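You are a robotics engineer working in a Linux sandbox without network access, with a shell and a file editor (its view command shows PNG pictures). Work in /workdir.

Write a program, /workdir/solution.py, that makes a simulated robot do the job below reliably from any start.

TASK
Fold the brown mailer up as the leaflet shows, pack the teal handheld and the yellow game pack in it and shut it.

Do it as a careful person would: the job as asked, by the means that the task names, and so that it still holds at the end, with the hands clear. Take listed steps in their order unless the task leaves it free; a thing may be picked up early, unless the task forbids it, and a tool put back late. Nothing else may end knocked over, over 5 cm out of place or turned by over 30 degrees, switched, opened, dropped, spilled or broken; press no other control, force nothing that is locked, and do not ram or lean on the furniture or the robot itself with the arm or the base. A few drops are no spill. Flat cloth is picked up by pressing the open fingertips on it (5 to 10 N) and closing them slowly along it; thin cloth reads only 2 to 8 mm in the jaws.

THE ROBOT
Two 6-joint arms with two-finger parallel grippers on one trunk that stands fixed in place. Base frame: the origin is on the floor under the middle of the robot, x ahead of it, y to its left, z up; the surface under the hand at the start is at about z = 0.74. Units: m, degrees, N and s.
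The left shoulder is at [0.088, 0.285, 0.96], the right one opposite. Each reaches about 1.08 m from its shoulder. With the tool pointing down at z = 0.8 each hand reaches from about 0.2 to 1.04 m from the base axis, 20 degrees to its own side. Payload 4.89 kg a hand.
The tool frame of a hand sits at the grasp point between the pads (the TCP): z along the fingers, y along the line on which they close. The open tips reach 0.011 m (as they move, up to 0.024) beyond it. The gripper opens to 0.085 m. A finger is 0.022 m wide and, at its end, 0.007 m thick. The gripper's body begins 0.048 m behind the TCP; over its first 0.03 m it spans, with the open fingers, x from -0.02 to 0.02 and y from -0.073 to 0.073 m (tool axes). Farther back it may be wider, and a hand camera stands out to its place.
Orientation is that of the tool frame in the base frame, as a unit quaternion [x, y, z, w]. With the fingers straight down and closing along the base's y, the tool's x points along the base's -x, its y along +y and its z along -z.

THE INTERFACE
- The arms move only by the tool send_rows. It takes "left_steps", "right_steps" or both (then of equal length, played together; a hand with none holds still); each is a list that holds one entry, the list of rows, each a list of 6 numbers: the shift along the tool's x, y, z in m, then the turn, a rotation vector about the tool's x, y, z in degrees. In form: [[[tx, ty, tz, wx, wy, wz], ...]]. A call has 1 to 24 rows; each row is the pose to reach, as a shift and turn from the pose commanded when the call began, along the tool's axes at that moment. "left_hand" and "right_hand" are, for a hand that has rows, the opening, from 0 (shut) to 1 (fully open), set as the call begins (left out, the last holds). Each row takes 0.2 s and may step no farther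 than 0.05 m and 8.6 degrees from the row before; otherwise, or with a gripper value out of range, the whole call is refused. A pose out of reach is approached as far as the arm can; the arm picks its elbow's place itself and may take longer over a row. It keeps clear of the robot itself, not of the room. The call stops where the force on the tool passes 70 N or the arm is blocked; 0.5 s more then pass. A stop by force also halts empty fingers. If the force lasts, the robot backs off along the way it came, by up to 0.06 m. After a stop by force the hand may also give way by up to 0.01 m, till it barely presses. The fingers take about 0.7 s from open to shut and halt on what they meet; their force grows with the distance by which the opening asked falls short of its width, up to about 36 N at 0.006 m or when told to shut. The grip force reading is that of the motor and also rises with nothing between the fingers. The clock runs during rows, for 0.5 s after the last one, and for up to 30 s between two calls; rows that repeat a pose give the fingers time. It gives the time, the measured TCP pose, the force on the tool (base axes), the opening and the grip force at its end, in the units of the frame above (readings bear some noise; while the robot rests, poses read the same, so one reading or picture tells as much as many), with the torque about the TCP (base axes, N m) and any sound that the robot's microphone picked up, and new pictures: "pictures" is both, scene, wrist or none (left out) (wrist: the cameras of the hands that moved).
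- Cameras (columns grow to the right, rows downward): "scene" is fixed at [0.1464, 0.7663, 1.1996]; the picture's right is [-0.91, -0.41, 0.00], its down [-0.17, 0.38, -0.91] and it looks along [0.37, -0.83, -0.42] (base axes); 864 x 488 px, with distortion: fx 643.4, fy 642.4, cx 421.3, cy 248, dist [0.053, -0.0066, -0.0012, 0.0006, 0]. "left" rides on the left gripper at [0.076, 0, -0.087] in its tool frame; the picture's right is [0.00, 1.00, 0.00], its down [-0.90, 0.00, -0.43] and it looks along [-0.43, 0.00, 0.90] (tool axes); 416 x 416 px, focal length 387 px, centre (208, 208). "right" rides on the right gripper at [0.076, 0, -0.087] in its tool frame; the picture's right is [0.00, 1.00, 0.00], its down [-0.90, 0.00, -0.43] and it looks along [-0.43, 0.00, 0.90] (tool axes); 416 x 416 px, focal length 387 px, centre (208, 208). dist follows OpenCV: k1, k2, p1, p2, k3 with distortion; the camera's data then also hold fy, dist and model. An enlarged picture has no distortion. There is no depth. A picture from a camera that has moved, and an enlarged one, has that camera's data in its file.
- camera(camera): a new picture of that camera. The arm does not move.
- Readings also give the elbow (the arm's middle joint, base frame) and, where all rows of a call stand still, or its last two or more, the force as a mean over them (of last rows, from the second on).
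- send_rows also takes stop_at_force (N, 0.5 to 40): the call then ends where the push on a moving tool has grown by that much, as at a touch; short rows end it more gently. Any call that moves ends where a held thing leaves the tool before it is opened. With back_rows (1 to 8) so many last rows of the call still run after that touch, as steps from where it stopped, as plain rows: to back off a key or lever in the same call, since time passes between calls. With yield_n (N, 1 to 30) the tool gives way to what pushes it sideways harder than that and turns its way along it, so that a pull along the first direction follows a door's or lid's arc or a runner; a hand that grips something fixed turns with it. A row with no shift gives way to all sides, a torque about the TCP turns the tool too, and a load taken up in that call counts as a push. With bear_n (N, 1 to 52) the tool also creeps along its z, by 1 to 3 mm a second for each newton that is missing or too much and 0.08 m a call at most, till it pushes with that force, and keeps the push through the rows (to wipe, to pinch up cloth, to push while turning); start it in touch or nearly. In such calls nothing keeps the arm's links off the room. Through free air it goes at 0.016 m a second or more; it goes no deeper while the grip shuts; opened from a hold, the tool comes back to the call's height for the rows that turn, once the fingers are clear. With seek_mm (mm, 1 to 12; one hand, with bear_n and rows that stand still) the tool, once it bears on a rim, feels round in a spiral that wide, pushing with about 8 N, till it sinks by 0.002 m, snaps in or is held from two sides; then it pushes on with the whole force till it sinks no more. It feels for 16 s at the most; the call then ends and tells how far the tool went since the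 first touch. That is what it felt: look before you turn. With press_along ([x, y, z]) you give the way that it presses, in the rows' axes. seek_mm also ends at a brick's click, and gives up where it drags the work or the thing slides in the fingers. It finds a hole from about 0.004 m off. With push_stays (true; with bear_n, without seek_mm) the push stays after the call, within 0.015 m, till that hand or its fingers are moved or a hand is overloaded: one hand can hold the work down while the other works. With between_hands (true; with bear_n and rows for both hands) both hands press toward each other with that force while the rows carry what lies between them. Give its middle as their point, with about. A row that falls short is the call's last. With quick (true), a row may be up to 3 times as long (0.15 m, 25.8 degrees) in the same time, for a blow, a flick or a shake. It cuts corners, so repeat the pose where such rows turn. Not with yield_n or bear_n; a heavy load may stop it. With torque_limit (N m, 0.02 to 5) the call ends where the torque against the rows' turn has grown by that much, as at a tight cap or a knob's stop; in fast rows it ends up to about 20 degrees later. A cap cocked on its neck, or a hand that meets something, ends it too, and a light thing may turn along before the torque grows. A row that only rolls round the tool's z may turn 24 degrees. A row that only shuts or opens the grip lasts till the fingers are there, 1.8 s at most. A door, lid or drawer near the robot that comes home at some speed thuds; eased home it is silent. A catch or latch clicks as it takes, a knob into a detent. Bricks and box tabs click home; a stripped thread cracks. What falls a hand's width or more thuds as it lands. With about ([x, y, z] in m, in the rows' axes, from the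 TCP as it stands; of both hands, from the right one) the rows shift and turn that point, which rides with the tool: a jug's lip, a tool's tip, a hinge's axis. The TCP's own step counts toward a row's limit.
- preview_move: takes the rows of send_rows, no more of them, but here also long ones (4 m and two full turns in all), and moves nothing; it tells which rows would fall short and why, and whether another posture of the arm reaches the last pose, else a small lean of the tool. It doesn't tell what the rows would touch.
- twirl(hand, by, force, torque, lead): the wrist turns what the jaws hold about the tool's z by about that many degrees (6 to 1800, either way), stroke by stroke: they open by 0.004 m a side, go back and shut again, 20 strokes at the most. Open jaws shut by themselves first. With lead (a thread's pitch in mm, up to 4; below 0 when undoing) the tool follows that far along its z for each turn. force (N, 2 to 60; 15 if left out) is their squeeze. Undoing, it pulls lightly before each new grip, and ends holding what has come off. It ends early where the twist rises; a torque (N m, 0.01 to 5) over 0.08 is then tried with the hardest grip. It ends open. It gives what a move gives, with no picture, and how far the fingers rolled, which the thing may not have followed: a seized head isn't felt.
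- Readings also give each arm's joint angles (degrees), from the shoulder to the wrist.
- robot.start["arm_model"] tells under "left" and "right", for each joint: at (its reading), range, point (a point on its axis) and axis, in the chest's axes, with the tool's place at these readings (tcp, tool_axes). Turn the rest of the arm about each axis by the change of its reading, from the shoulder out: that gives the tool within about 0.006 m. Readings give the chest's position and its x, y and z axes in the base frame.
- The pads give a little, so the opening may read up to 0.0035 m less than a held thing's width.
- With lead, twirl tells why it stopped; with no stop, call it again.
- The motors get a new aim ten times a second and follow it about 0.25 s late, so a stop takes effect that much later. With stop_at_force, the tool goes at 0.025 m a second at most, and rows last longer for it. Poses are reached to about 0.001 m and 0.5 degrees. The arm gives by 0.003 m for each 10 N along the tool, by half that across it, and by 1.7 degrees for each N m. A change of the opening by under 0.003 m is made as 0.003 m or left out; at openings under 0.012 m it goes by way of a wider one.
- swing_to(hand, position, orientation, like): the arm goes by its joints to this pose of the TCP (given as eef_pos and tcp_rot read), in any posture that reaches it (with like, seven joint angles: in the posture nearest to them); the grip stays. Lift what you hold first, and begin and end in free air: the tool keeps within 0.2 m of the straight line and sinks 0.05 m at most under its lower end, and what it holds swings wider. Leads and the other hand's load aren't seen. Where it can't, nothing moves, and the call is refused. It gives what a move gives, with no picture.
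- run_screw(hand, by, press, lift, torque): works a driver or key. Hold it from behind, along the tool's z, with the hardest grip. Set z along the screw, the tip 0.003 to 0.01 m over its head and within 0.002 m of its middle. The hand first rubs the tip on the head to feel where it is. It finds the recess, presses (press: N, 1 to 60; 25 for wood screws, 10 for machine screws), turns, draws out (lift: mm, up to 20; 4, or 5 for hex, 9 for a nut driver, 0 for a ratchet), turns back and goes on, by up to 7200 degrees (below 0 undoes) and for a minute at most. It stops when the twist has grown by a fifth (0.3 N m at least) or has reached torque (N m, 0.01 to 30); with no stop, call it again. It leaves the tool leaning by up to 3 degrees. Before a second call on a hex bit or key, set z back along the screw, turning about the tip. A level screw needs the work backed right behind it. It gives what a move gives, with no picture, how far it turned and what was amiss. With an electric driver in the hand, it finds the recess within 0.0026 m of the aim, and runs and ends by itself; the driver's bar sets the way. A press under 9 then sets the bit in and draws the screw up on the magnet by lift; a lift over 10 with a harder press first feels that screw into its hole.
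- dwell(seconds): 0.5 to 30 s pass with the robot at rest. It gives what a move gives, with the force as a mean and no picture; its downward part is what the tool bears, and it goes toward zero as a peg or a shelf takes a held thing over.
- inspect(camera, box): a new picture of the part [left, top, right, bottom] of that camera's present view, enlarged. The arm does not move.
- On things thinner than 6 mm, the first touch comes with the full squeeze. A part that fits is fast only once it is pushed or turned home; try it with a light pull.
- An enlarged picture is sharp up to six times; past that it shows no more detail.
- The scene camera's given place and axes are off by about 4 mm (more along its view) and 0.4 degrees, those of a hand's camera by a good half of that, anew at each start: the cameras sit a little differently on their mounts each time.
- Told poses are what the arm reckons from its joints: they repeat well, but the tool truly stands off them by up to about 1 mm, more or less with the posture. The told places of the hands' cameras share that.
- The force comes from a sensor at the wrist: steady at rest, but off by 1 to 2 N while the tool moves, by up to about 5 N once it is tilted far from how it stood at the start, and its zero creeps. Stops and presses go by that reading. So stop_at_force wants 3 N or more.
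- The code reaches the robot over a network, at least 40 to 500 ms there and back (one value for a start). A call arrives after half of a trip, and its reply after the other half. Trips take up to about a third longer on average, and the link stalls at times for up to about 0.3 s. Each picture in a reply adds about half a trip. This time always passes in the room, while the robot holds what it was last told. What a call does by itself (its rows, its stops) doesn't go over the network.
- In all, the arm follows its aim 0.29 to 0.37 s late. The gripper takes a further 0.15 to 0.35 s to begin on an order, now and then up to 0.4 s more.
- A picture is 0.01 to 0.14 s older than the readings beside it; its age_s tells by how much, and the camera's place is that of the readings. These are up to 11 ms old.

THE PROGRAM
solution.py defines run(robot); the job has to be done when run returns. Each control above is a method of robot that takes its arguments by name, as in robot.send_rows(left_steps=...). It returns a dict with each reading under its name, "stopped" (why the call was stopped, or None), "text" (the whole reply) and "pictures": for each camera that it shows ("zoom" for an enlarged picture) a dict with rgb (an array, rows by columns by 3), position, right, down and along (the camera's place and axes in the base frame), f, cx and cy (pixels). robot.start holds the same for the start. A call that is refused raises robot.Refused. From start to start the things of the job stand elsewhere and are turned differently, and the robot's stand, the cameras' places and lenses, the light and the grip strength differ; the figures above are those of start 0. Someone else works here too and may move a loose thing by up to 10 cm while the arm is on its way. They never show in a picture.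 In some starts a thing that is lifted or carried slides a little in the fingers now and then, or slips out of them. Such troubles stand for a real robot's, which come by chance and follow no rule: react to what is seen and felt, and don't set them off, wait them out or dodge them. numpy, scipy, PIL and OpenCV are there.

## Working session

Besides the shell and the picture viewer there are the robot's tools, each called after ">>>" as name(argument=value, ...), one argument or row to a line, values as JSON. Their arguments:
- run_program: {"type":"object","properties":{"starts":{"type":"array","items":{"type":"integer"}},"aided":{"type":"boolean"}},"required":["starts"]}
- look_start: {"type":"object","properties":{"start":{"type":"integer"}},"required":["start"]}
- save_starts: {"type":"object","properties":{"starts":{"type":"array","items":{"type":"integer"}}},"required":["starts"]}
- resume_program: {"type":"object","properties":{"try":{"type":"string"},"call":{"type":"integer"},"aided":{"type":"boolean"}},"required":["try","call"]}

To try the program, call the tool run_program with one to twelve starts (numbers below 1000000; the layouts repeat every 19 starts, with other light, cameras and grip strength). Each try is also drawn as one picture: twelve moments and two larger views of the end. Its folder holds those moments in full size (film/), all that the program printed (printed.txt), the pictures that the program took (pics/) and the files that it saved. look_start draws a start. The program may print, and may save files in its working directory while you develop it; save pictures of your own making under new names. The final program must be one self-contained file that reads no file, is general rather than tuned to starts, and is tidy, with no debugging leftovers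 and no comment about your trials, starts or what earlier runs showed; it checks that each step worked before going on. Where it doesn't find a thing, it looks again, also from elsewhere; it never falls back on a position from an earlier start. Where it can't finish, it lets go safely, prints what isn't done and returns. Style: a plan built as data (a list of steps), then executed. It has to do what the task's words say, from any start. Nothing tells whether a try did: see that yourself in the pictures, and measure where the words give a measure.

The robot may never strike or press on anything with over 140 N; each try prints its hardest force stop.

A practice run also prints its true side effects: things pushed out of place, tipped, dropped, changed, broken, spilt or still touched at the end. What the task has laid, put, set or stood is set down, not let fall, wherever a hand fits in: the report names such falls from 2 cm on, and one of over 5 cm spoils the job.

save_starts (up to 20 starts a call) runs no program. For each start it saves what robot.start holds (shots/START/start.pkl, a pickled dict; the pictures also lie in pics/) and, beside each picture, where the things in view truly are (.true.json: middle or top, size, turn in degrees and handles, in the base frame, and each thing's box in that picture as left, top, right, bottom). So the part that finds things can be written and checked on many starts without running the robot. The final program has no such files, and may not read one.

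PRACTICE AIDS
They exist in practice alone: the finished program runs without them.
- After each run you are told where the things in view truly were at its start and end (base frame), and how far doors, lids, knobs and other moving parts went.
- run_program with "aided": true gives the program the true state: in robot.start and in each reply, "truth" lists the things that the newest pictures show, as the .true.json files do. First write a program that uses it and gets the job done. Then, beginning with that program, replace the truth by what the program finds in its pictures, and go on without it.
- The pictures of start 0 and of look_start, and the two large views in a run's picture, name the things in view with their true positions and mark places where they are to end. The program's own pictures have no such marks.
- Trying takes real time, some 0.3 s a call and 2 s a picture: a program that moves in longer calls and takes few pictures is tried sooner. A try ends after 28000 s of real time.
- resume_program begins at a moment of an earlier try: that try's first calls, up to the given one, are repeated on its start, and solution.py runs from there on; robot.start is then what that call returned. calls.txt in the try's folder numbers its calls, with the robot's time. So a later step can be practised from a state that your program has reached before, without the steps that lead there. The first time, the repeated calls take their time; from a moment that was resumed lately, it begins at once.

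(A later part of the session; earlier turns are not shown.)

```bash
cd /workdir && cat src/10_geometry.py src/20_vision.py
```

```text
"""Folds the brown mailer as its leaflet shows, packs the handheld and the game pack in it and shuts it.

Lengths are in mm, angles in degrees and forces in N. The mailer's own frame has its origin on the table under
the middle of the floor panel, u to the right as seen from the front wall, v toward the lid and z up.
A side is -1 for left and +1 for right. One hand holds the mailer down while the other folds it.
"""
from dataclasses import dataclass, field
from functools import partial
from itertools import product
from typing import Callable, Optional

import cv2
import numpy as np
from scipy.ndimage import map_coordinates
from scipy.spatial.transform import Rotation

LEFT, RIGHT = -1, 1
SIDE_NAME = {LEFT: "left", RIGHT: "right"}
U, V, UP = np.eye(3)
TABLE = 740.0


class Trouble(Exception):
    """Something did not go as it should; the step can be tried again."""


# ---------------------------------------------------------------------------------------------- geometry

def sin(angle):
    return np.sin(np.radians(angle))


def cos(angle):
    return np.cos(np.radians(angle))


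def bearing(x, y):
    return np.degrees(np.arctan2(y, x))


def wrap(angle, period=360):
    return (angle + period / 2) % period - period / 2


def unit(vector):
    return np.asarray(vector, float) / np.linalg.norm(vector)


def turn(axis, angle):
    return cv2.Rodrigues(np.asarray(axis, float) * np.radians(angle))[0]


def axes(z, x):
    """The axes whose z is as given and whose x is as near as can be to the one given."""
    z = unit(z)
    x = unit(x - z * np.dot(x, z))
    return np.column_stack([x, np.cross(z, x), z])


def frame(position, rotation=np.eye(3)):
    result = np.eye(4)
    result[:3, :3], result[:3, 3] = rotation, position
    return result


def on_table(state):
    """The frame of a thing that lies at state's x, y and yaw."""
    return frame((state["x"], state["y"], TABLE + state.get("z", 0)), turn(UP, state["yaw"]))


def carry(transform, points):
    return np.asarray(points, float) @ transform[:3, :3].T + transform[:3, 3]


def turn_between(start, end):
    return Rotation.from_matrix(start[:3, :3].T @ end[:3, :3]).as_rotvec(degrees=True)


def distance(start, end):
    """The shift and the turn from one frame to another."""
    return np.linalg.norm(end[:3, 3] - start[:3, 3]), np.linalg.norm(turn_between(start, end))


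def blend(start, end, share):
    return frame(start[:3, 3] + (end[:3, 3] - start[:3, 3]) * share,
                 start[:3, :3] @ turn(turn_between(start, end), share))


def rectangle(u0, u1, v0, v1):
    return [(u0, v0), (u1, v0), (u1, v1), (u0, v1)]


def prism(outline, bottom, top):
    return np.array([(u, v, z) for z in (bottom, top) for u, v in outline])


# ---------------------------------------------------------------------------------------------- the things

CARD = 2.7              # thickness of the board; the creases lie in its middle plane
HALF = CARD / 2
WALL_V = 56.4           # creases of the front and back walls
WALL = 59.0             # height of these walls
LID = 109.5
FLAP = 52.6
WING_U = 84.5           # creases of the lid's wings
EAR_U = 92.5            # creases of the ears
SIDE_U = 95.9           # creases of the outer side walls
RIDGE_U = 158.0         # middle of the strip that becomes a side wall's ridge
TAB_U = 218.3           # free edge of an inner side wall
RIDGE_TOP = 61.6
LID_HINGE = np.array([0, WALL_V, HALF + WALL])


def blank():
    """The mailer's panels as laid flat: name -> (parent, point on the crease, its axis, outline)."""
    lid_v = WALL_V + WALL
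    flap_v = lid_v + LID
    flap = [(80.7, flap_v), (80.7, 256.5), (79.1, 264.5), (74.5, 271.3), (67.7, 275.9), (59.7, flap_v + FLAP)]
    ear = [(EAR_U, 59.3), (140.5, 59.3), (144, 63), (144, 97), (119, 111), (EAR_U, 113.5)]
    wing = [(WING_U, 118), (92, 119), (100, 122), (110, 130), (120, 141), (134.3, 163), (134.3, 199.5), (WING_U, 218)]
    inner = [(161.7, -53.6), (TAB_U, -50.6), (TAB_U, 50.6), (161.7, 53.6)]
    panels = {
        "floor": (None, None, None, rectangle(-SIDE_U, SIDE_U, -WALL_V, WALL_V)),
        "front": ("floor", -WALL_V * V, -U, rectangle(-EAR_U, EAR_U, -lid_v, -WALL_V)),
        "back": ("floor", WALL_V * V, U, rectangle(-EAR_U, EAR_U, WALL_V, lid_v)),
        "lid": ("back", lid_v * V, U, rectangle(-WING_U, WING_U, lid_v, flap_v)),
        "flap": ("lid", flap_v * V, U, flap + [(-u, v) for u, v in flap[::-1]]),
    }
    for side, name in SIDE_NAME.items():
        for part, parent, crease, outline in (
                ("front ear", "front", EAR_U, [(u, -v) for u, v in ear]),
                ("back ear", "back", EAR_U, ear),
                ("wing", "lid", WING_U, wing),
                ("outer", "floor", SIDE_U, rectangle(SIDE_U, 154.8, -58, 58)),
                ("ridge", f"{name} outer", 154.8, rectangle(154.8, 161.7, -53.8, 53.8)),
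                ("inner", f"{name} ridge", 161.7, inner)):
            panels[f"{name} {part}"] = (parent, side * crease * U, -side * V, [(side * u, v) for u, v in outline])
    return panels


class Mailer:
    """Its state holds x, y, yaw and the angle of each panel's crease."""
    name, colour = "mailer", "brown"
    panels = blank()
    slabs = {name: prism(panel[3], -HALF, HALF) for name, panel in panels.items()}
    flat = {name: 0.0 for name in panels if name != "floor"}

    def solids(self, state):
        frames = {"floor": on_table(state) @ frame(HALF * UP)}
        for name in self.flat:
            parent, point, axis, _ = self.panels[name]
            fold = turn(axis, state[name])
            frames[name] = frames[parent] @ frame(point - fold @ point, fold)
        return [carry(frames[name], slab) for name, slab in self.slabs.items()]


@dataclass(frozen=True)
class Item:
    """A flat block with rounded corners. Its state holds x, y, z and the yaw of its length."""
    name: str
    colour: str
    length: float
    width: float
    height: float
    rounding: float

    def solids(self, state):
        half = np.array([self.length, self.width]) / 2 - self.rounding
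        outline = [half * np.sign([cos(corner), sin(corner)]) + self.rounding * np.array([cos(angle), sin(angle)])
                   for corner in (45, 135, 225, 315) for angle in (corner - 45, corner, corner + 45)]
        return [carry(on_table(state), prism(outline, 1, self.height - 1))]


MAILER = Mailer()
HANDHELD = Item("handheld", "teal", 120, 52, 18, 8)
GAME_PACK = Item("game pack", "yellow", 52, 42, 17, 2)


# ---------------------------------------------------------------------------------------------- seeing

COLOURS = {"brown": (12, 39.5, 0.17), "yellow": (39.5, 66, 0.42), "teal": (173, 205, 0.40)}  # hues, least saturation


def silhouette(shapes, size, scale=1.0):
    """A mask of the convex hulls of these sets of pixel positions."""
    mask = np.zeros(size, np.uint8)
    for pixels in shapes:
        corners = np.clip(((pixels + 0.5) * scale - 0.5) * 16, -1e5, 1e5).astype(np.int32)
        cv2.fillConvexPoly(mask, cv2.convexHull(corners), 1, shift=4)
    return mask


def block(size):
    return np.ones((size, size), np.uint8)


class View:
    """One picture with its camera. mount corrects the camera's told place: a shift and a turn in its own axes."""

    def __init__(self, picture, mount, occluders):
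        rgb = picture["rgb"]
        self.focal, self.centre = picture["f"], np.array([picture["cx"], picture["cy"]]) - 0.5
        if "dist" in picture:
            lens = np.array([[self.focal, 0, self.centre[0]], [0, self.focal, self.centre[1]], [0, 0, 1]])
            rgb = cv2.undistort(rgb, lens, np.asarray(picture["dist"], float))
        self.told = frame(1000 * np.asarray(picture["position"]),
                          axes(picture["along"], np.asarray(picture["right"], float)))
        self.mount, self.size, self.known = mount, rgb.shape[:2], {}
        self.rgb = (rgb / self.white(rgb) / 255).astype(np.float32)
        near = [part for part in occluders if (carry(np.linalg.inv(self.camera()), part)[:, 2] > 20).all()]
        self.hidden = cv2.dilate(silhouette([self.project(part) for part in near], self.size), block(9))

    @staticmethod
    def white(rgb):
        """The colour cast, from the grey parts of the picture."""
        pixels = rgb[::3, ::3].reshape(-1, 3).astype(float)
        high, low = pixels.max(1), pixels.min(1)
        grey = pixels[(high - low < 0.2 * high) & (high > 90) & (high < 252)]
        return np.median(grey / grey.mean(1, keepdims=True), 0) if len(grey) > 200 else np.ones(3)

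    def camera(self):
        return self.told @ frame(self.mount[:3], turn(self.mount[3:], 1))

    def project(self, points):
        camera = self.camera()
        local = (points - camera[:3, 3]) @ camera[:3, :3]
        return local[..., :2] / np.maximum(local[..., 2:], 10) * self.focal + self.centre

    def ground(self, pixels, height):
        """Where the rays of these pixels meet the plane at this height over the table."""
        camera = self.camera()
        rays = np.column_stack([(pixels - self.centre) / self.focal, np.ones(len(pixels))]) @ camera[:3, :3].T
        return camera[:2, 3] + rays[:, :2] * (TABLE + height - camera[2, 3]) / np.minimum(rays[:, 2:], -0.05)

    def open_at(self, pixels):
        """Which of these pixels lie in the picture and are not behind the robot."""
        return map_coordinates(self.hidden, np.moveaxis(pixels, -1, 0)[::-1], order=0, cval=1) == 0

    def area(self, colour):
        """For a colour: its mask, a small map of votes for and against it, and the distance from its edge."""
        if colour not in self.known:
            low, high, least = COLOURS[colour]
            fine = cv2.resize(cv2.GaussianBlur(self.rgb, (0, 0), 0.6), None, fx=2, fy=2, interpolation=cv2.INTER_CUBIC)
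            hue, saturation, value = cv2.split(cv2.cvtColor(np.maximum(fine, 0), cv2.COLOR_RGB2HSV))
            mask = ((hue > low) & (hue < high) & (saturation > least) & (value > 0.08)).astype(np.uint8)
            mask = cv2.morphologyEx(cv2.morphologyEx(mask, cv2.MORPH_OPEN, block(3)), cv2.MORPH_CLOSE, block(7))
            if colour != "brown":       # the items bear screens and labels within their colour
                outlines = cv2.findContours(mask, cv2.RETR_EXTERNAL, cv2.CHAIN_APPROX_SIMPLE)[0]
                mask = silhouette([outline[:, 0] for outline in outlines], mask.shape)
            outside, inside = (cv2.distanceTransform(part, cv2.DIST_L2, 5) for part in (1 - mask, mask))
            edge = np.minimum(outside, 200) - np.minimum(inside, 200) + mask - 0.5
            edge = cv2.resize(edge, self.size[::-1], interpolation=cv2.INTER_AREA) / 2
            votes = np.where(edge < 0, 1.0, -1.0) * (1 - self.hidden)
            self.known[colour] = edge < 0, cv2.resize(votes, None, fx=0.5, fy=0.5, interpolation=cv2.INTER_AREA), edge
        return self.known[colour]

    def blobs(self, colour):
        """The pixels of each patch of this colour, the largest first."""
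        count, labels, stats, _ = cv2.connectedComponentsWithStats(self.area(colour)[0].astype(np.uint8))
        order = sorted(range(1, count), key=lambda label: -stats[label, cv2.CC_STAT_AREA])
        return [np.argwhere(labels == label)[:, ::-1] for label in order[:4] if stats[label, cv2.CC_STAT_AREA] > 40]

    def overlap(self, thing, state):
        """Pixels of the thing's colour that it would cover in this state, less those of other colours."""
        votes = self.area(thing.colour)[1]
        return votes[silhouette([self.project(solid) for solid in thing.solids(state)], votes.shape, 0.5) > 0].sum()

    def outline(self, solids):
        """Samples of the visible outline of these solids, each as two corner numbers and a share between them."""
        shapes = [self.project(solid) for solid in solids]
        covered = cv2.morphologyEx(silhouette(shapes, self.size), cv2.MORPH_CLOSE, block(7))
        samples, first = [], 0
        for pixels in shapes:
            hull = cv2.convexHull(pixels.astype(np.float32), returnPoints=False)[:, 0]
            for a, b in zip(hull, np.roll(hull, -1)):
                along = pixels[b] - pixels[a]
                count = min(int(np.linalg.norm(along) / 4), 120)
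                if count:
                    shares = (np.arange(count) + 0.5) / count
                    points = pixels[a] + shares[:, None] * along
                    beside = points + 2.5 * unit((along[1], -along[0]))
                    free = map_coordinates(covered, beside.T[::-1], order=0, cval=1) == 0
                    samples += [(first + a, first + b, share) for share in shares[free & self.open_at(points)]]
            first += len(pixels)
        return np.array(samples).reshape(-1, 3)

    def misfit(self, thing, solids, samples):
        """How many pixels each sample of the outline lies outside the thing's colour."""
        corners, shares = np.vstack(solids)[samples[:, :2].astype(int)], samples[:, 2:]
        pixels = self.project(corners[:, 0] * (1 - shares) + corners[:, 1] * shares)
        return map_coordinates(self.area(thing.colour)[2], pixels.T[::-1], order=1, mode="nearest")

    def agreement(self, thing, state):
        """The share of the thing's outline that the picture bears out."""
        solids = thing.solids(state)
        misfit = self.misfit(thing, solids, self.outline(solids))
        return np.sum(abs(misfit) < 2) / max(len(misfit), 30)


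def climb(view, thing, state, free):
    """Changes the free entries of the state in ever smaller steps while its overlap grows."""
    best = view.overlap(thing, state)
    for step in (16, 8, 4, 2):
        for _ in range(8):
            before = best
            for name, sign in product(free, (1, -1)):
                trial = {**state, name: state[name] + sign * step * (0.5 if name == "yaw" else 1)}
                score = view.overlap(thing, trial)
                if score > best + (0 if name in PLACE else step):
                    state, best = trial, score
            if best == before:
                break
    return state


def refine(views, thing, state, free, mounts=()):
    """Fits the free entries of the state, and the given camera mounts, to the outlines in the views."""
    spread = np.array([50 if name in PLACE else 6 for name in free] + [3, 3, 4, 0.3, 0.3, 0.3] * len(mounts))
    change = np.zeros(len(spread))

    def changed(by):
        for number, mount in enumerate(mounts):
            mount[:] = by[len(free) + 6 * number:][:6]
        return {**state, **{name: state[name] + amount for name, amount in zip(free, by)}}

    def misfits(by):
        solids = thing.solids(changed(by))
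        return np.concatenate([view.misfit(thing, solids, part) for view, part in zip(views, samples)])

    for softness in (6, 3, 1.5, 1):
        samples = [view.outline(thing.solids(changed(change))) for view in views]
        for _ in range(3):
            misfit = misfits(change)
            slope = np.column_stack([(misfits(change + nudge) - misfits(change - nudge)) / (2 * nudge.sum())
                                     for nudge in np.diag(np.minimum(spread / 10, 0.3))])
            weighted = slope.T * 0.5 / (1 + (misfit / softness) ** 2) ** 2
            change -= np.linalg.solve(weighted @ slope + np.diag(spread ** -2.0),
                                      weighted @ misfit + change / spread ** 2)
    return changed(change)


PLACE = ["x", "y", "yaw"]


def match(view, thing, guesses, free=()):
    """The best fit that starts from one of these guesses, or None if the picture does not bear it out."""
    if not guesses:
        return None
    free = PLACE + list(free)
    state = max((climb(view, thing, guess, free) for guess in guesses), key=partial(view.overlap, thing))
    state = refine([view], thing, state, free)
    return state if view.agreement(thing, state) > 0.55 else None


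def search_mailer(view, folds, yaws):
    """Looks for the mailer, folded as given, all over the picture."""
    guesses = []
    for pixels, yaw in product(view.blobs("brown")[:2], yaws):
        state = {**folds, "x": 0, "y": 0, "yaw": yaw}
        middle = np.vstack(MAILER.solids(state)).mean(0)
        state["x"], state["y"] = view.ground(pixels, middle[2] - TABLE).mean(0) - middle[:2]
        guesses.append(state)
    return match(view, MAILER, sorted(guesses, key=partial(view.overlap, MAILER))[-6:])


def search_item(view, item, height=0.0):
    """Looks for an item that lies at this height over the table, all over the picture."""
    for pixels in view.blobs(item.colour):
        (x, y), sides, yaw = cv2.minAreaRect(view.ground(pixels, height + item.height / 2).astype(np.float32))
        if 0.6 * item.length < max(sides) < item.length + 60 and 0.6 * item.width < min(sides) < item.width + 60:
            state = match(view, item, [{"x": x, "y": y, "z": height, "yaw": yaw + more} for more in (0, 45, 90, 135)])
            if state:
                return state
    return None
```

```bash
cd /workdir && cat dev/lib.py dev/ops.py
```

```text
import numpy as np, pickle
from scipy.spatial.transform import Rotation as Rot
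np.set_printoptions(precision=1,suppress=True,linewidth=200)
SIDES=('left','right')
def unit(v):
    v=np.asarray(v,float); return v/np.linalg.norm(v)
def pose(p,R=None):
    T=np.eye(4); T[:3,3]=p
    if R is not None: T[:3,:3]=R
    return T
def rot(axis,deg): return Rot.from_rotvec(unit(axis)*np.radians(deg)).as_matrix()
def aim(z,x):
    z=unit(z); x=np.asarray(x,float); x=unit(x-z*(x@z)); return np.column_stack([x,np.cross(z,x),z])
def between(A,B,s):
    w=Rot.from_matrix(A[:3,:3].T@B[:3,:3]).as_rotvec()
    return pose(A[:3,3]+(B[:3,3]-A[:3,3])*s,A[:3,:3]@Rot.from_rotvec(w*s).as_matrix())
def gap(A,B):
    return np.linalg.norm(A[:3,3]-B[:3,3]),np.degrees(Rot.from_matrix(A[:3,:3].T@B[:3,:3]).magnitude())
class Rig:
    only=None
    def __init__(s,robot):
        s.robot=robot; s.last=robot.start; s.cmd={h:s.measured(h) for h in SIDES}; s.T={}; s.note(robot.start); s.B=np.eye(4)
    def note(s,r):
        if 'left_eef_pos' in r: s.last=r
        t=r.get('truth')
        if t:
            if isinstance(t,dict): t=t.get('things',t)
            s.seen={x['name']:x for x in t}; s.T.update(s.seen)
    def measured(s,h): return pose(s.last[h+'_eef_pos'],Rot.from_quat(s.last[h+'_tcp_rot']).as_matrix())
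    def force(s,h): return np.array(s.last[h+'_ft_force'])
    def true_box(s):
        m=s.T['brown mailer']; c=m['centre']
        s.B=pose([c[0],c[1],0.74],rot([0,0,1],m['yaw'])); return s.B
    def P(s,p,R):
        return s.B@pose(np.array(p,float)/1000,R)
    def local(s,h):
        return (np.linalg.inv(s.B)@s.measured(h))[:3,3]*1000
    def move(s,left=None,right=None,step=0.04,turn=8.0,grip=None,hold=0,**kw):
        ways={h:(w if isinstance(w,list) else [w]) for h,w in (('left',left),('right',right)) if w is not None}
        for h in (grip or {}): ways.setdefault(h,[s.cmd[h]])
        n=max(len(w) for w in ways.values())
        rows={h:[] for h in ways}; at={h:s.cmd[h] for h in ways}
        for i in range(n):
            to={h:w[min(i,len(w)-1)] for h,w in ways.items()}
            k=max(1,*[int(np.ceil(max(gap(at[h],to[h])[0]/step,gap(at[h],to[h])[1]/turn)-1e-6)) for h in ways])
            for h in ways: rows[h]+=[between(at[h],to[h],(j+1)/k) for j in range(k)]
            at=to
        for h in ways: rows[h]+=[at[h]]*hold
        N=len(next(iter(rows.values())))
        pics=kw.pop('pictures',None)
        for a in range(0,N,24):
            args=dict(kw)
            for h in ways:
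                inv=np.linalg.inv(s.cmd[h]); rel=[inv@T for T in rows[h][a:a+24]]
                args[h+'_steps']=[[[*map(float,T[:3,3]),*map(float,np.degrees(Rot.from_matrix(T[:3,:3]).as_rotvec()))] for T in rel]]
                if grip and h in grip and a==0: args[h+'_hand']=float(np.clip(grip[h]/85,0,1))
            if pics and a+24>=N: args['pictures']=pics
            r=s.robot.send_rows(**args); s.note(r)
            if r['stopped'] and 'left the tool' in r['stopped'] and kw.get('_n',0)<3:
                print('(left the tool)'); 
                for h in ways: s.cmd[h]=s.measured(h)
                return s.move(**{h:w[-1] for h,w in ways.items()},step=step,turn=turn,grip=grip,hold=hold,**kw)
            if r['stopped']:
                print('STOPPED:',r['stopped'],'rows',N,a); s.state(); s.look(); raise SystemExit
                for h in ways: s.cmd[h]=s.measured(h)
                return r
            for h in ways:
                s.cmd[h]=rows[h][a:a+24][-1]
                d=gap(s.cmd[h],s.measured(h))
                if h+' hand out of reach' in r['text']: print('SHORT',h,d,s.notes()); s.cmd[h]=s.measured(h); assert 'short by 0.0 m' in r['text']
        return r
    def look(s,cam='scene'):
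        r=s.robot.camera(camera=cam); s.note(r); return r
    def angles(s,tag=''):
        short=lambda n:''.join(w[0] for w in n.split()[2:]) 
        m=s.seen.get('brown mailer',{})
        print(tag,'|',' '.join(f"{short(n)}={x['now']:.0f}" for n,x in sorted(s.seen.items()) if 'now' in x),'|',m.get('centre'),m.get('yaw'),m.get('tilt'))
    def state(s,tag=''):
        print(tag,'t=%.1f'%s.last['t'],*[f"{h[0].upper()} p{s.local(h)} f{s.B[:3,:3].T@s.force(h)} g{s.last[h+'_finger_gap']*1000:.1f}" for h in SIDES], s.notes() or '')
    def notes(s): return [l[:200] for l in s.last['text'].split('\n') if not l.startswith(('left_','right_','chest','t:','stopped in')) and 'joints allow' not in l]
cos=lambda a:np.cos(np.radians(a)); sin=lambda a:np.sin(np.radians(a))
UP=np.array([0,0,1.]); TIP=23.7; HT=1.35
D=aim([0,0,-1],[0,-1,0])
def tip(g,p,R,q=(0,0,TIP)): return g.P(np.array(p,float)-R@np.array(q,float),R)
def press(g,h,p,R,n=40,q=(0,0,TIP)):
    g.move(**{h:tip(g,[p[0],p[1],9],R,q)})
    g.move(**{h:g.cmd[h]},hold=4,bear_n=n,push_stays=True,press_along=list(map(float,g.cmd[h][:3,:3].T@[0,0,-1])))
def unpress(g,h):
    g.move(**{h:pose([0,0,0.03])@g.cmd[h]}); g.cmd[h]=g.measured(h)
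class Fold:
    def __init__(s,g,at,out,L,cam=1):
        s.g=g; s.h=np.array([at[0],at[1],HT]); s.o=np.array([out[0],out[1],0.]); s.L=L; s.cam=cam
    def corner(s,c,lean=0):
        t=s.o*sin(lean)+UP*cos(lean)
        return tip(s.g,c,aim(-t,s.o*s.cam),(-11*s.cam,0,TIP))
    def xy(s,x,z,lean=0): return s.corner(s.h+s.o*x+UP*(z-HT),lean)
    def face(s,a,r): return s.h+(s.o*cos(a)+UP*sin(a))*r+(s.o*sin(a)-UP*cos(a))*HT
    def edge(s,a,d,lean=0,bite=0): return s.corner(s.face(a,s.L-bite)-d*(s.o*sin(lean)+UP*cos(lean)),lean)
    def on(s,a,r,lean=0): return s.corner(s.face(a,r),lean)
def show(g,tag,cam='scene'):
    g.look(cam); g.angles(f"{tag} t={g.last['t']} Lf{g.B[:3,:3].T@g.force('left')} Rf{g.B[:3,:3].T@g.force('right')}")
def rep(g,tag,snap=None,cam='scene'):
    g.look(cam); short=lambda n:''.join(w[0] for w in n.split()[2:]); m=g.seen.get('brown mailer',{})
    print(tag,'t=%.0f'%g.last['t'],'L',g.B[:3,:3].T@g.force('left'),'R',g.B[:3,:3].T@g.force('right'),'|',' '.join(f"{short(n)}={x['now']:.0f}" for n,x in sorted(g.seen.items()) if abs(x.get('now',0))>1.5 and (not g.only or short(n) in g.only)),'|',m.get('centre'),m.get('yaw'),m.get('tilt'))
    if 'pairs' in vars(g.robot):
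        g.robot.report()
        if snap is not None: g.robot.snap(tag,**snap)
def wait(g,t): g.note(g.robot.dwell(seconds=t))
X,Y=np.eye(3)[:2]
def tool(a=0,b=0,cam=(0,-1,0)): return aim([-np.tan(np.radians(a)),-np.tan(np.radians(b)),-1],cam)
def reach(n,R): return 11*abs(n@R[:,0])+5.5*abs(n@R[:,1])
class Crease:
    def __init__(s,at,out,up=UP): s.h=np.array(at,float); s.o=np.array(out,float); s.w=np.array(up,float)
    def along(s,a): return s.o*cos(a)+s.w*sin(a)
    def normal(s,a): return s.o*sin(a)-s.w*cos(a)
    def point(s,a,r): return s.h+s.along(a)*r+s.normal(a)*HT
    def push(s,a,r,R): return s.point(a,r)+s.normal(a)*reach(s.normal(a),R)
def go(g,h,pts,R,**k):
    if np.ndim(pts[0])==0: pts=[pts]
    return g.move(**{h:[tip(g,p,R) for p in pts]},**k)
def lift(g,h,z=200):
    p=g.local(h); T=g.measured(h); g.cmd[h]=g.cmd[h]; g.move(**{h:pose([0,0,max(0.02,(z-p[2])/1000)])@T}); g.cmd[h]=g.measured(h)
def sync(g):
    g.look(); 
    if 'brown mailer' in g.seen: g.true_box()
OTHER={'left':'right','right':'left'}; SIGN={'left':-1,'right':1}
SV=dict(az=88,el=8,size=.5,at=(0,30,110)); IV=dict(az=-25,el=28,size=.5,at=(0,10,90)); FV=dict(az=3,el=8,size=.45,at=(0,0,100))
def back_lift(g):
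    L=tool(-35); bk=Fold(g,(0,115.4),(0,1),162.1,cam=-1)
    g.move(left=tip(g,[0,-28,60],L),right=bk.xy(169,80),grip={'left':0,'right':0},hold=2)
    press(g,'left',(0,-28),L)
    g.move(right=bk.xy(168,6)); g.move(right=bk.xy(167,-1),step=0.003)
    g.move(right=[bk.xy(167-8*k/4,-1) for k in range(5)]+[bk.edge(a,0,0,3) for a in (1.5,5,10,15,20,25,30,35,38)],hold=8); rep(g,'p1',SV)
    g.move(right=[bk.xy(175,105)]); rep(g,'free')
    R=tool(45,0,-X); arc=lambda a:[73,56.4+190*cos(a),190*sin(a)-20]
    g.move(right=[tip(g,[120,245,100],R),tip(g,[105,245,12],R)]); go(g,'right',[73,245,11],R,step=0.01); rep(g,'under',dict(az=170,el=15,size=.5,at=(40,200,60)))
    go(g,'right',[arc(a) for a in range(12,91,6)],R); wait(g,3); rep(g,'p2')
    go(g,'right',[arc(a) for a in range(80,49,-10)]+[[150,190,120],[200,130,170]],R); rep(g,'free',SV)
def drag(g,x,y,yaw):
    R=tool(0,0,X)
    g.move(right=[tip(g,[200,150,165],tool(0,0,-Y)),tip(g,[170,205,158],R),tip(g,[0,205,158],R)],grip={'right':85}); go(g,'right',[[0,205,122],[0,170,135],[0,135,155]],R,step=0.02); rep(g,'astride',SV)
    g.move(grip={'right':0},hold=4); g.state('pinch'); rep(g,'pinch',SV)
    p=g.local('right')-[0,56.4,TIP+HT]; r0=np.hypot(p[1],p[2])
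    arc=lambda a,r:tip(g,[0,56.4+r*cos(a),HT+r*sin(a)],R)
    g.move(right=[arc(a,np.interp(a,[63,85],[r0,r0+2])) for a in range(65,101,5)]); wait(g,3); rep(g,'raised',SV)
    g.move(right=[arc(a,r0) for a in range(95,59,-5)]); rep(g,'back'); unpress(g,'left'); go(g,'left',[-200,-20,200],D)
    goal=pose([x,y,0.74],rot(UP,yaw))@np.linalg.inv(g.B)@g.cmd['right']
    g.move(right=goal,step=0.015,turn=5); rep(g,'dragged',SV); g.move(grip={'right':70},hold=3); g.move(right=[g.cmd['right']@pose([0,0,-.055]),pose([0,-.15,.055])@g.cmd['right']]); g.move(right=pose([-.12,-.05,-.04])@g.cmd['right'],grip={'right':0}); rep(g,'drag'); sync(g)
def front_lift(g):
    L=tool(-40); fr=Fold(g,(22,-56.4),(0,-1),58.8)
    g.move(left=tip(g,[22,42,40],L),grip={'left':0})
    g.move(right=[tip(g,[200,-130,160],D),fr.xy(68,80)])
    press(g,'left',(22,42),L)
    g.move(right=fr.xy(66,6)); g.move(right=fr.xy(63,-3.5),step=0.003,hold=1)
    g.move(right=[fr.xy(58.8-8*k/4,-3.5) for k in range(5)]+[fr.xy(58.8*cos(a)-8+a/12,58.8*sin(a)-3) for a in (1.5,3,6,10,15,20,26,32,38,44,50)],hold=4); rep(g,'front')
    g.move(right=[fr.xy(70,45),tip(g,[200,-130,160],D)]); unpress(g,'left')
def bear(g,h,way,d,n):
    g.move(**{h:way},bear_n=n,press_along=list(map(float,g.cmd[h][:3,:3].T@g.B[:3,:3]@d)))
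    g.cmd[h]=g.measured(h)
def back_fold(g):
    L=tool(-35,-15); R=tool(15,36,(1,0,0)); c=Crease([0,56.4,HT],Y)
    g.move(left=tip(g,[0,-42,40],L),right=[tip(g,[230,60,130],tool(0,0,X)),tip(g,[210,170,60],R)]); press(g,'left',(0,-42),L); rep(g,'B2 start',SV)
    go(g,'right',[[150,185,45],[0,175,40],[0,115,44]],R,step=0.03); rep(g,'B2 a',SV)
    go(g,'right',[c.push(a,46,R) for a in range(70,155,7)],R); wait(g,6); rep(g,'B2 b',SV)
    go(g,'right',[c.push(a,46,R) for a in range(130,60,-15)]+[[0,150,45],[200,160,60]],R); rep(g,'B2 c',SV)
    unpress(g,'left')
def front_fold(g):
    L=tool(-32,-8); R=tool(20,-25); c=Crease([22,-56.4,HT],-Y)
    g.move(left=tip(g,[15,18,40],L),right=[tip(g,[230,60,130],tool(0,0,X)),tip(g,[200,-130,130],D),tip(g,[22,-140,60],R)]); press(g,'left',(15,18),L)
    go(g,'right',[[22,-135,8],[22,-105,9],[22,-93,16]]+[c.push(a,46,R) for a in range(63,155,7)],R); wait(g,6); rep(g,'F2',IV)
    go(g,'right',[c.push(a,46,R) for a in range(130,60,-15)]+[[22,-110,80],[200,-130,160]],R); rep(g,'F2 free',SV)
    unpress(g,'left')
def hold_floor(g,h,u=5,lean=28):
    s=SIGN[h]; L=tool(s*lean,-8)
    if g.local(h)[2]<30: unpress(g,h)
    go(g,h,[[-s*u,0,25]] if abs(g.local(h)[0])<80 else [[s*60,-10,130],[-s*u,0,60]],L); press(g,h,(-s*u,0),L)
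def ears(g,h):
    s=SIGN[h]
    for t,R in((1,tool(s*45,-14)),(-1,tool(s*40,0))):
        c=Crease([s*92.5,t*57.5,24],[s,0,0],[0,-t,0])
        go(g,h,[[s*190,t*40,110],[s*190,t*90,45],[s*130,t*90,24]]+[c.push(a,34,R) for a in range(0,157,12)],R); wait(g,4); rep(g,'ear',IV)
        go(g,h,[c.push(a,34,R) for a in range(144,70,-18)]+[[s*150,t*25,60]],R); rep(g,'ear free')
def side_up(g,h):
    s=SIGN[h]; V=tool(); E=lambda x,z:[s*(158+x+5.5),0,z]
    go(g,h,[E(69,70),E(68,6)],V); go(g,h,E(65,-3.5),V,step=0.003,hold=1)
    go(g,h,[E(60.3-6*k/3,-3.5) for k in range(4)]+[E(60.3*cos(a)-6+a/15,60.3*sin(a)-3) for a in (1.5,3,6,10,15,20,26,32,38,44,50,56,60)],V,hold=6); rep(g,'side p1',FV)
    go(g,h,[E(70,60)],V); rep(g,'free')
    R=tool(s*35); arc=lambda a,r:[s*(95.9+r*cos(a)),0,r*sin(a)]
    g.move(**{h:[tip(g,E(75,40),R),tip(g,E(60,6),R),tip(g,E(42,6),R)]}); rep(g,'under',FV)
    lean=lambda a:tool(s*np.interp(a,[60,105],[35,15]))
    g.move(**{h:[tip(g,arc(a,np.interp(a,[5,40],[108,96])),lean(a)) for a in range(8,49,5)]}); rep(g,'half',FV)
def side_in(g,h):
    s=SIGN[h]; V=tool()
    def inner(u,z,w,lean=0):
        R=tool(s*lean); return tip(g,[s*u,0,z],R,(0,-s*np.sign(R[0,1])*(w/2+5.5),tiplen(w)))
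    def open_at(ui,z,w): return g.P([s*(ui+w/2),0,z+tiplen(w)],V)
    W=36
    g.move(**{h:[inner(95.9+r*cos(a),r*sin(a),W,l) for a,r,l in((56,92,33),(64,88,30),(72,84,26),(80,80,22),(88,77,18),(95,75.5,14))]},grip={h:W}); rep(g,'up',FV)
    for u,z,l in((81,71,9),(74,65,4),(68,55,0),(65,43,0)):
        g.move(**{h:inner(u,z,W,l)},step=0.006); rep(g,f'roll {u}',FV)
    for u,z,w in((70,30,28),(77,21,20),(80,18,14)):
        g.move(**{h:inner(u,z,w)},grip={h:w},step=0.005,hold=1); rep(g,f'in {w}',FV)
    at=lambda v,z,lean,w:tip(g,[s*(97.25-w/2),v,z],tool(0,lean))
    g.move(**{h:[at(5,24,-10,14),at(30,28,-46,14)]},step=0.01); rep(g,'tilted',IV)
    g.move(**{h:at(30,17,-46,10)},grip={h:0},step=0.003,hold=3); rep(g,'shut')
    dn=list(map(float,g.cmd[h][:3,:3].T@[0,0,-1]))
    g.move(**{h:g.cmd[h]},hold=12,bear_n=52,press_along=dn); print(g.notes()); rep(g,'bear',IV)
    g.move(**{h:g.cmd[h]},hold=12,grip={h:12.5},bear_n=52,press_along=dn); print(g.notes()); rep(g,'bear',IV)
    side_out(g,h)
def side_out(g,h):
    s=SIGN[h]; V=tool()
    g.move(**{h:pose([0,0,.025])@g.cmd[h]}); g.move(**{h:pose([0,0,.07])@g.cmd[h]},grip={h:30}); g.cmd[h]=g.measured(h); rep(g,'side done',IV)
def tiplen(w): return 23.9-57.5+np.sqrt(57.5**2-(w/2-5.7)**2)
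def hold2(g,h,u=25,lean=18):
    s=SIGN[h]; L=tool(s*lean,-3,(s,-.47,0))
    if g.local(h)[2]<30: unpress(g,h)
    go(g,h,[[s*u,0,25]] if abs(g.local(h)[0])<60 and g.local(h)[2]<80 else [[s*60,-20,130],[s*u,0,60]],L); press(g,h,(s*u,0),L)
def lid_angle(g): return g.T['brown mailer lid']['now']+g.T['brown mailer back wall']['now']-90
def wing(g,h,top=172):
    s=SIGN[h]; f=lid_angle(g); d=np.array([0,-sin(f),cos(f)]); n=np.array([0,-cos(f),-sin(f)])
    c=Crease(np.array([s*84.5,56.4,60.35])+36*d,[s,0,0],n); R=lambda a:tool(s*45,np.interp(a,[0,150],[8,-10]))
    way=lambda A:[tip(g,c.push(a,33,R(a)),R(a)) for a in A]
    g.move(**{h:[tip(g,[s*200,40,130],R(0)),tip(g,c.push(0,33,R(0))+[s*70,32,15],R(0)),tip(g,c.push(0,33,R(0))+[0,28,0],R(0))]},grip={h:0}); rep(g,'behind',IV)
    g.move(**{h:way(np.linspace(0,90,9))}); rep(g,'wing 90',IV)
    g.move(**{h:way(np.linspace(100,top,8))}); wait(g,4); rep(g,'wing',IV)
    g.move(**{h:way(np.linspace(top-15,75,6))+[tip(g,[s*170,20,130],R(90))]}); rep(g,'wing free',IV)
def hold_ridge(g,h,v=5,n=32,lean=45):
    s=SIGN[h]; R=tool(s*lean,0); p=np.array([s*(94.8-5.5*cos(lean)),v,61.6+5.5*sin(lean)])
    go(g,h,[p+[s*30,0,50],p+[s*.5,0,4]],R,grip={h:0},hold=1)
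    g.move(**{h:g.cmd[h]},hold=5,bear_n=n,push_stays=True,press_along=list(map(float,g.cmd[h][:3,:3].T@g.B[:3,:3]@[-s*sin(10),0,-cos(10)])))
    print('holder tip',(np.linalg.inv(g.B)@g.measured(h)@[0,0,TIP/1e3,1])[:3]*1e3,'aim',p)
dirv=lambda a:np.array([0,-sin(a),cos(a)]); outv=lambda a:np.array([0,cos(a),sin(a)])
SV2=dict(az=80,el=10,size=.45,at=(0,0,120))
def clamp(g,h,v=-15):
    s=SIGN[h]; R=tool(0,-15)
    go(g,h,[[s*92.45,v-20,110],[s*92.45,v-16,70]],R,grip={h:34}); go(g,h,[s*92.45,v,10],R)
    g.move(grip={h:0},hold=3)
    g.move(**{h:g.cmd[h]},hold=6,bear_n=45,push_stays=True,press_along=list(map(float,g.cmd[h][:3,:3].T@[0,0,-1])))
def unclamp(g,h):
    g.move(**{h:pose([0,0,.012])@g.cmd[h]},grip={h:34},hold=2); g.move(**{h:pose([0,0,.1])@g.cmd[h]}); g.cmd[h]=g.measured(h)
def flap_fold(g,h,u=30):
    s=SIGN[h]; H0=np.array([s*u,56.4,60.35]); f0=lid_angle(g)
    def at(f,t,du=0,r=14): return tip(g,H0+109.5*dirv(f)+r*dirv(t)+[du,0,0],aim(-dirv(t)-[s*.3,0,0],(s,0,0)),(0,0,TIP))
    g.move(**{h:[tip(g,[s*200,30,190],tool(0,0,(s,0,0))),at(f0,0,s*150,17),at(f0,0,0,17)]},grip={h:70}); rep(g,'astride',SV2)
    g.move(grip={h:0},hold=4); rep(g,'pinch',SV2)
    g.move(**{h:[at(f0+(-60-f0)*k/8,58*k/8,0,17) for k in range(1,9)]}); wait(g,4); rep(g,'flap',SV2)
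    g.move(**{h:[at(-60+26*k/4,58-24*k/4,0,17) for k in range(1,5)]}); rep(g,'back',SV2)
    g.move(grip={h:40},hold=3); g.move(**{h:at(-34,34,20,80)}); rep(g,'flap free',SV2)
def lid_pre(g,h,u=25):
    s=SIGN[h]; H0=np.array([s*u,56.4,60.35]); f0=lid_angle(g); R=D
    def at(f,r=88):
        p=H0+r*dirv(f)+HT*outv(f); k=H0+109.5*dirv(f)+HT*outv(f)
        return [p[0],max(p[1],k[1])+11,p[2]]
    p=np.array(at(f0))
    go(g,h,[p+[s*150,0,70],p+[s*100,18,10],p+[0,18,0]],R,grip={h:0}); rep(g,'behind',SV2)
    go(g,h,[at(f) for f in np.linspace(f0,20,6)],R); rep(g,'20',SV2)
    go(g,h,[at(f) for f in np.linspace(25,78,9)],R,step=0.01); wait(g,3); rep(g,'78',SV2)
    go(g,h,[at(f) for f in np.linspace(70,20,6)]+[np.array(at(20))+[0,10,60]],R); rep(g,'lid free',SV2)
def shut(g,h,u=10):
    s=SIGN[h]; H0=np.array([s*u,56.4,60.35])
    def rear(p,t,W):
        R=tool(0,-t,(s,0,0)); k=np.sign(R[1,1]); return tip(g,p,R,(0,k*W/2,tiplen(W)))
    lid=lambda f,r:H0+r*dirv(f)+HT*outv(f)
    def vee(f,x,sg,rho):
        A=H0+109.5*dirv(f)+rho*dirv(f+x)+HT*outv(f+x); p=lid(f,109.5-sg); d=p-A; W=np.linalg.norm(d); t=np.degrees(np.arctan2(d[2],d[1]))
        return rear(p,t,W),W,t
    f0=lid_angle(g); t=-15
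    def behind(f):
        sg=np.interp(f,[-30,0],[15,36]); p=lid(f,109.5-sg)
        return rear(p+outv(t)*max(0,sg*sin(t-f)),t,85)
    T=behind(f0); b=g.B[:3,:3]@outv(t)*.018
    g.move(**{h:[pose(b)@T@pose([0,0,-.075]),pose(b)@T]},grip={h:85}); rep(g,'behind',SV2)
    g.move(**{h:[behind(f) for f in np.linspace(f0,15,7)]},step=0.02); rep(g,'15',SV2)
    g.move(**{h:[behind(f) for f in np.linspace(20,47,6)]},step=0.02); rep(g,'47',SV2)
    for f,x,sg,rho in((47,60,36,47),(48,65,36,44),(49,72,36,42),(50,82,35,41),(51,92,35,40),(52,102,34,39),(53,111,33,38),(54,119,32,38)):
        T,W,t=vee(f,x,sg,rho); g.move(**{h:T},grip={h:W}); rep(g,f'vee {W:.0f} {t:.0f}',SV2 if x in(65,92,119) else None)
    g.move(**{h:[vee(61,119,32,38)[0],vee(67,114,32,36)[0]]},step=0.004); rep(g,'in',SV2)
    g.move(**{h:[rear(lid(f,78),t,W) for f,t in ((69,20),(72,8),(75,-4))]},step=0.006,turn=5); rep(g,'past',SV2)
    unpress(g,OTHER[h]); g.move(**{OTHER[h]:tip(g,[-s*200,0,150],tool(-s*30))})
    g.move(**{h:[rear(lid(f,78),-7,W) for f in (80,85,89,92.5)]},step=0.005); wait(g,4); rep(g,'down',SV2)
    g.move(**{h:pose([0,0,.06])@g.cmd[h]},step=0.01); rep(g,'off',SV2)
```

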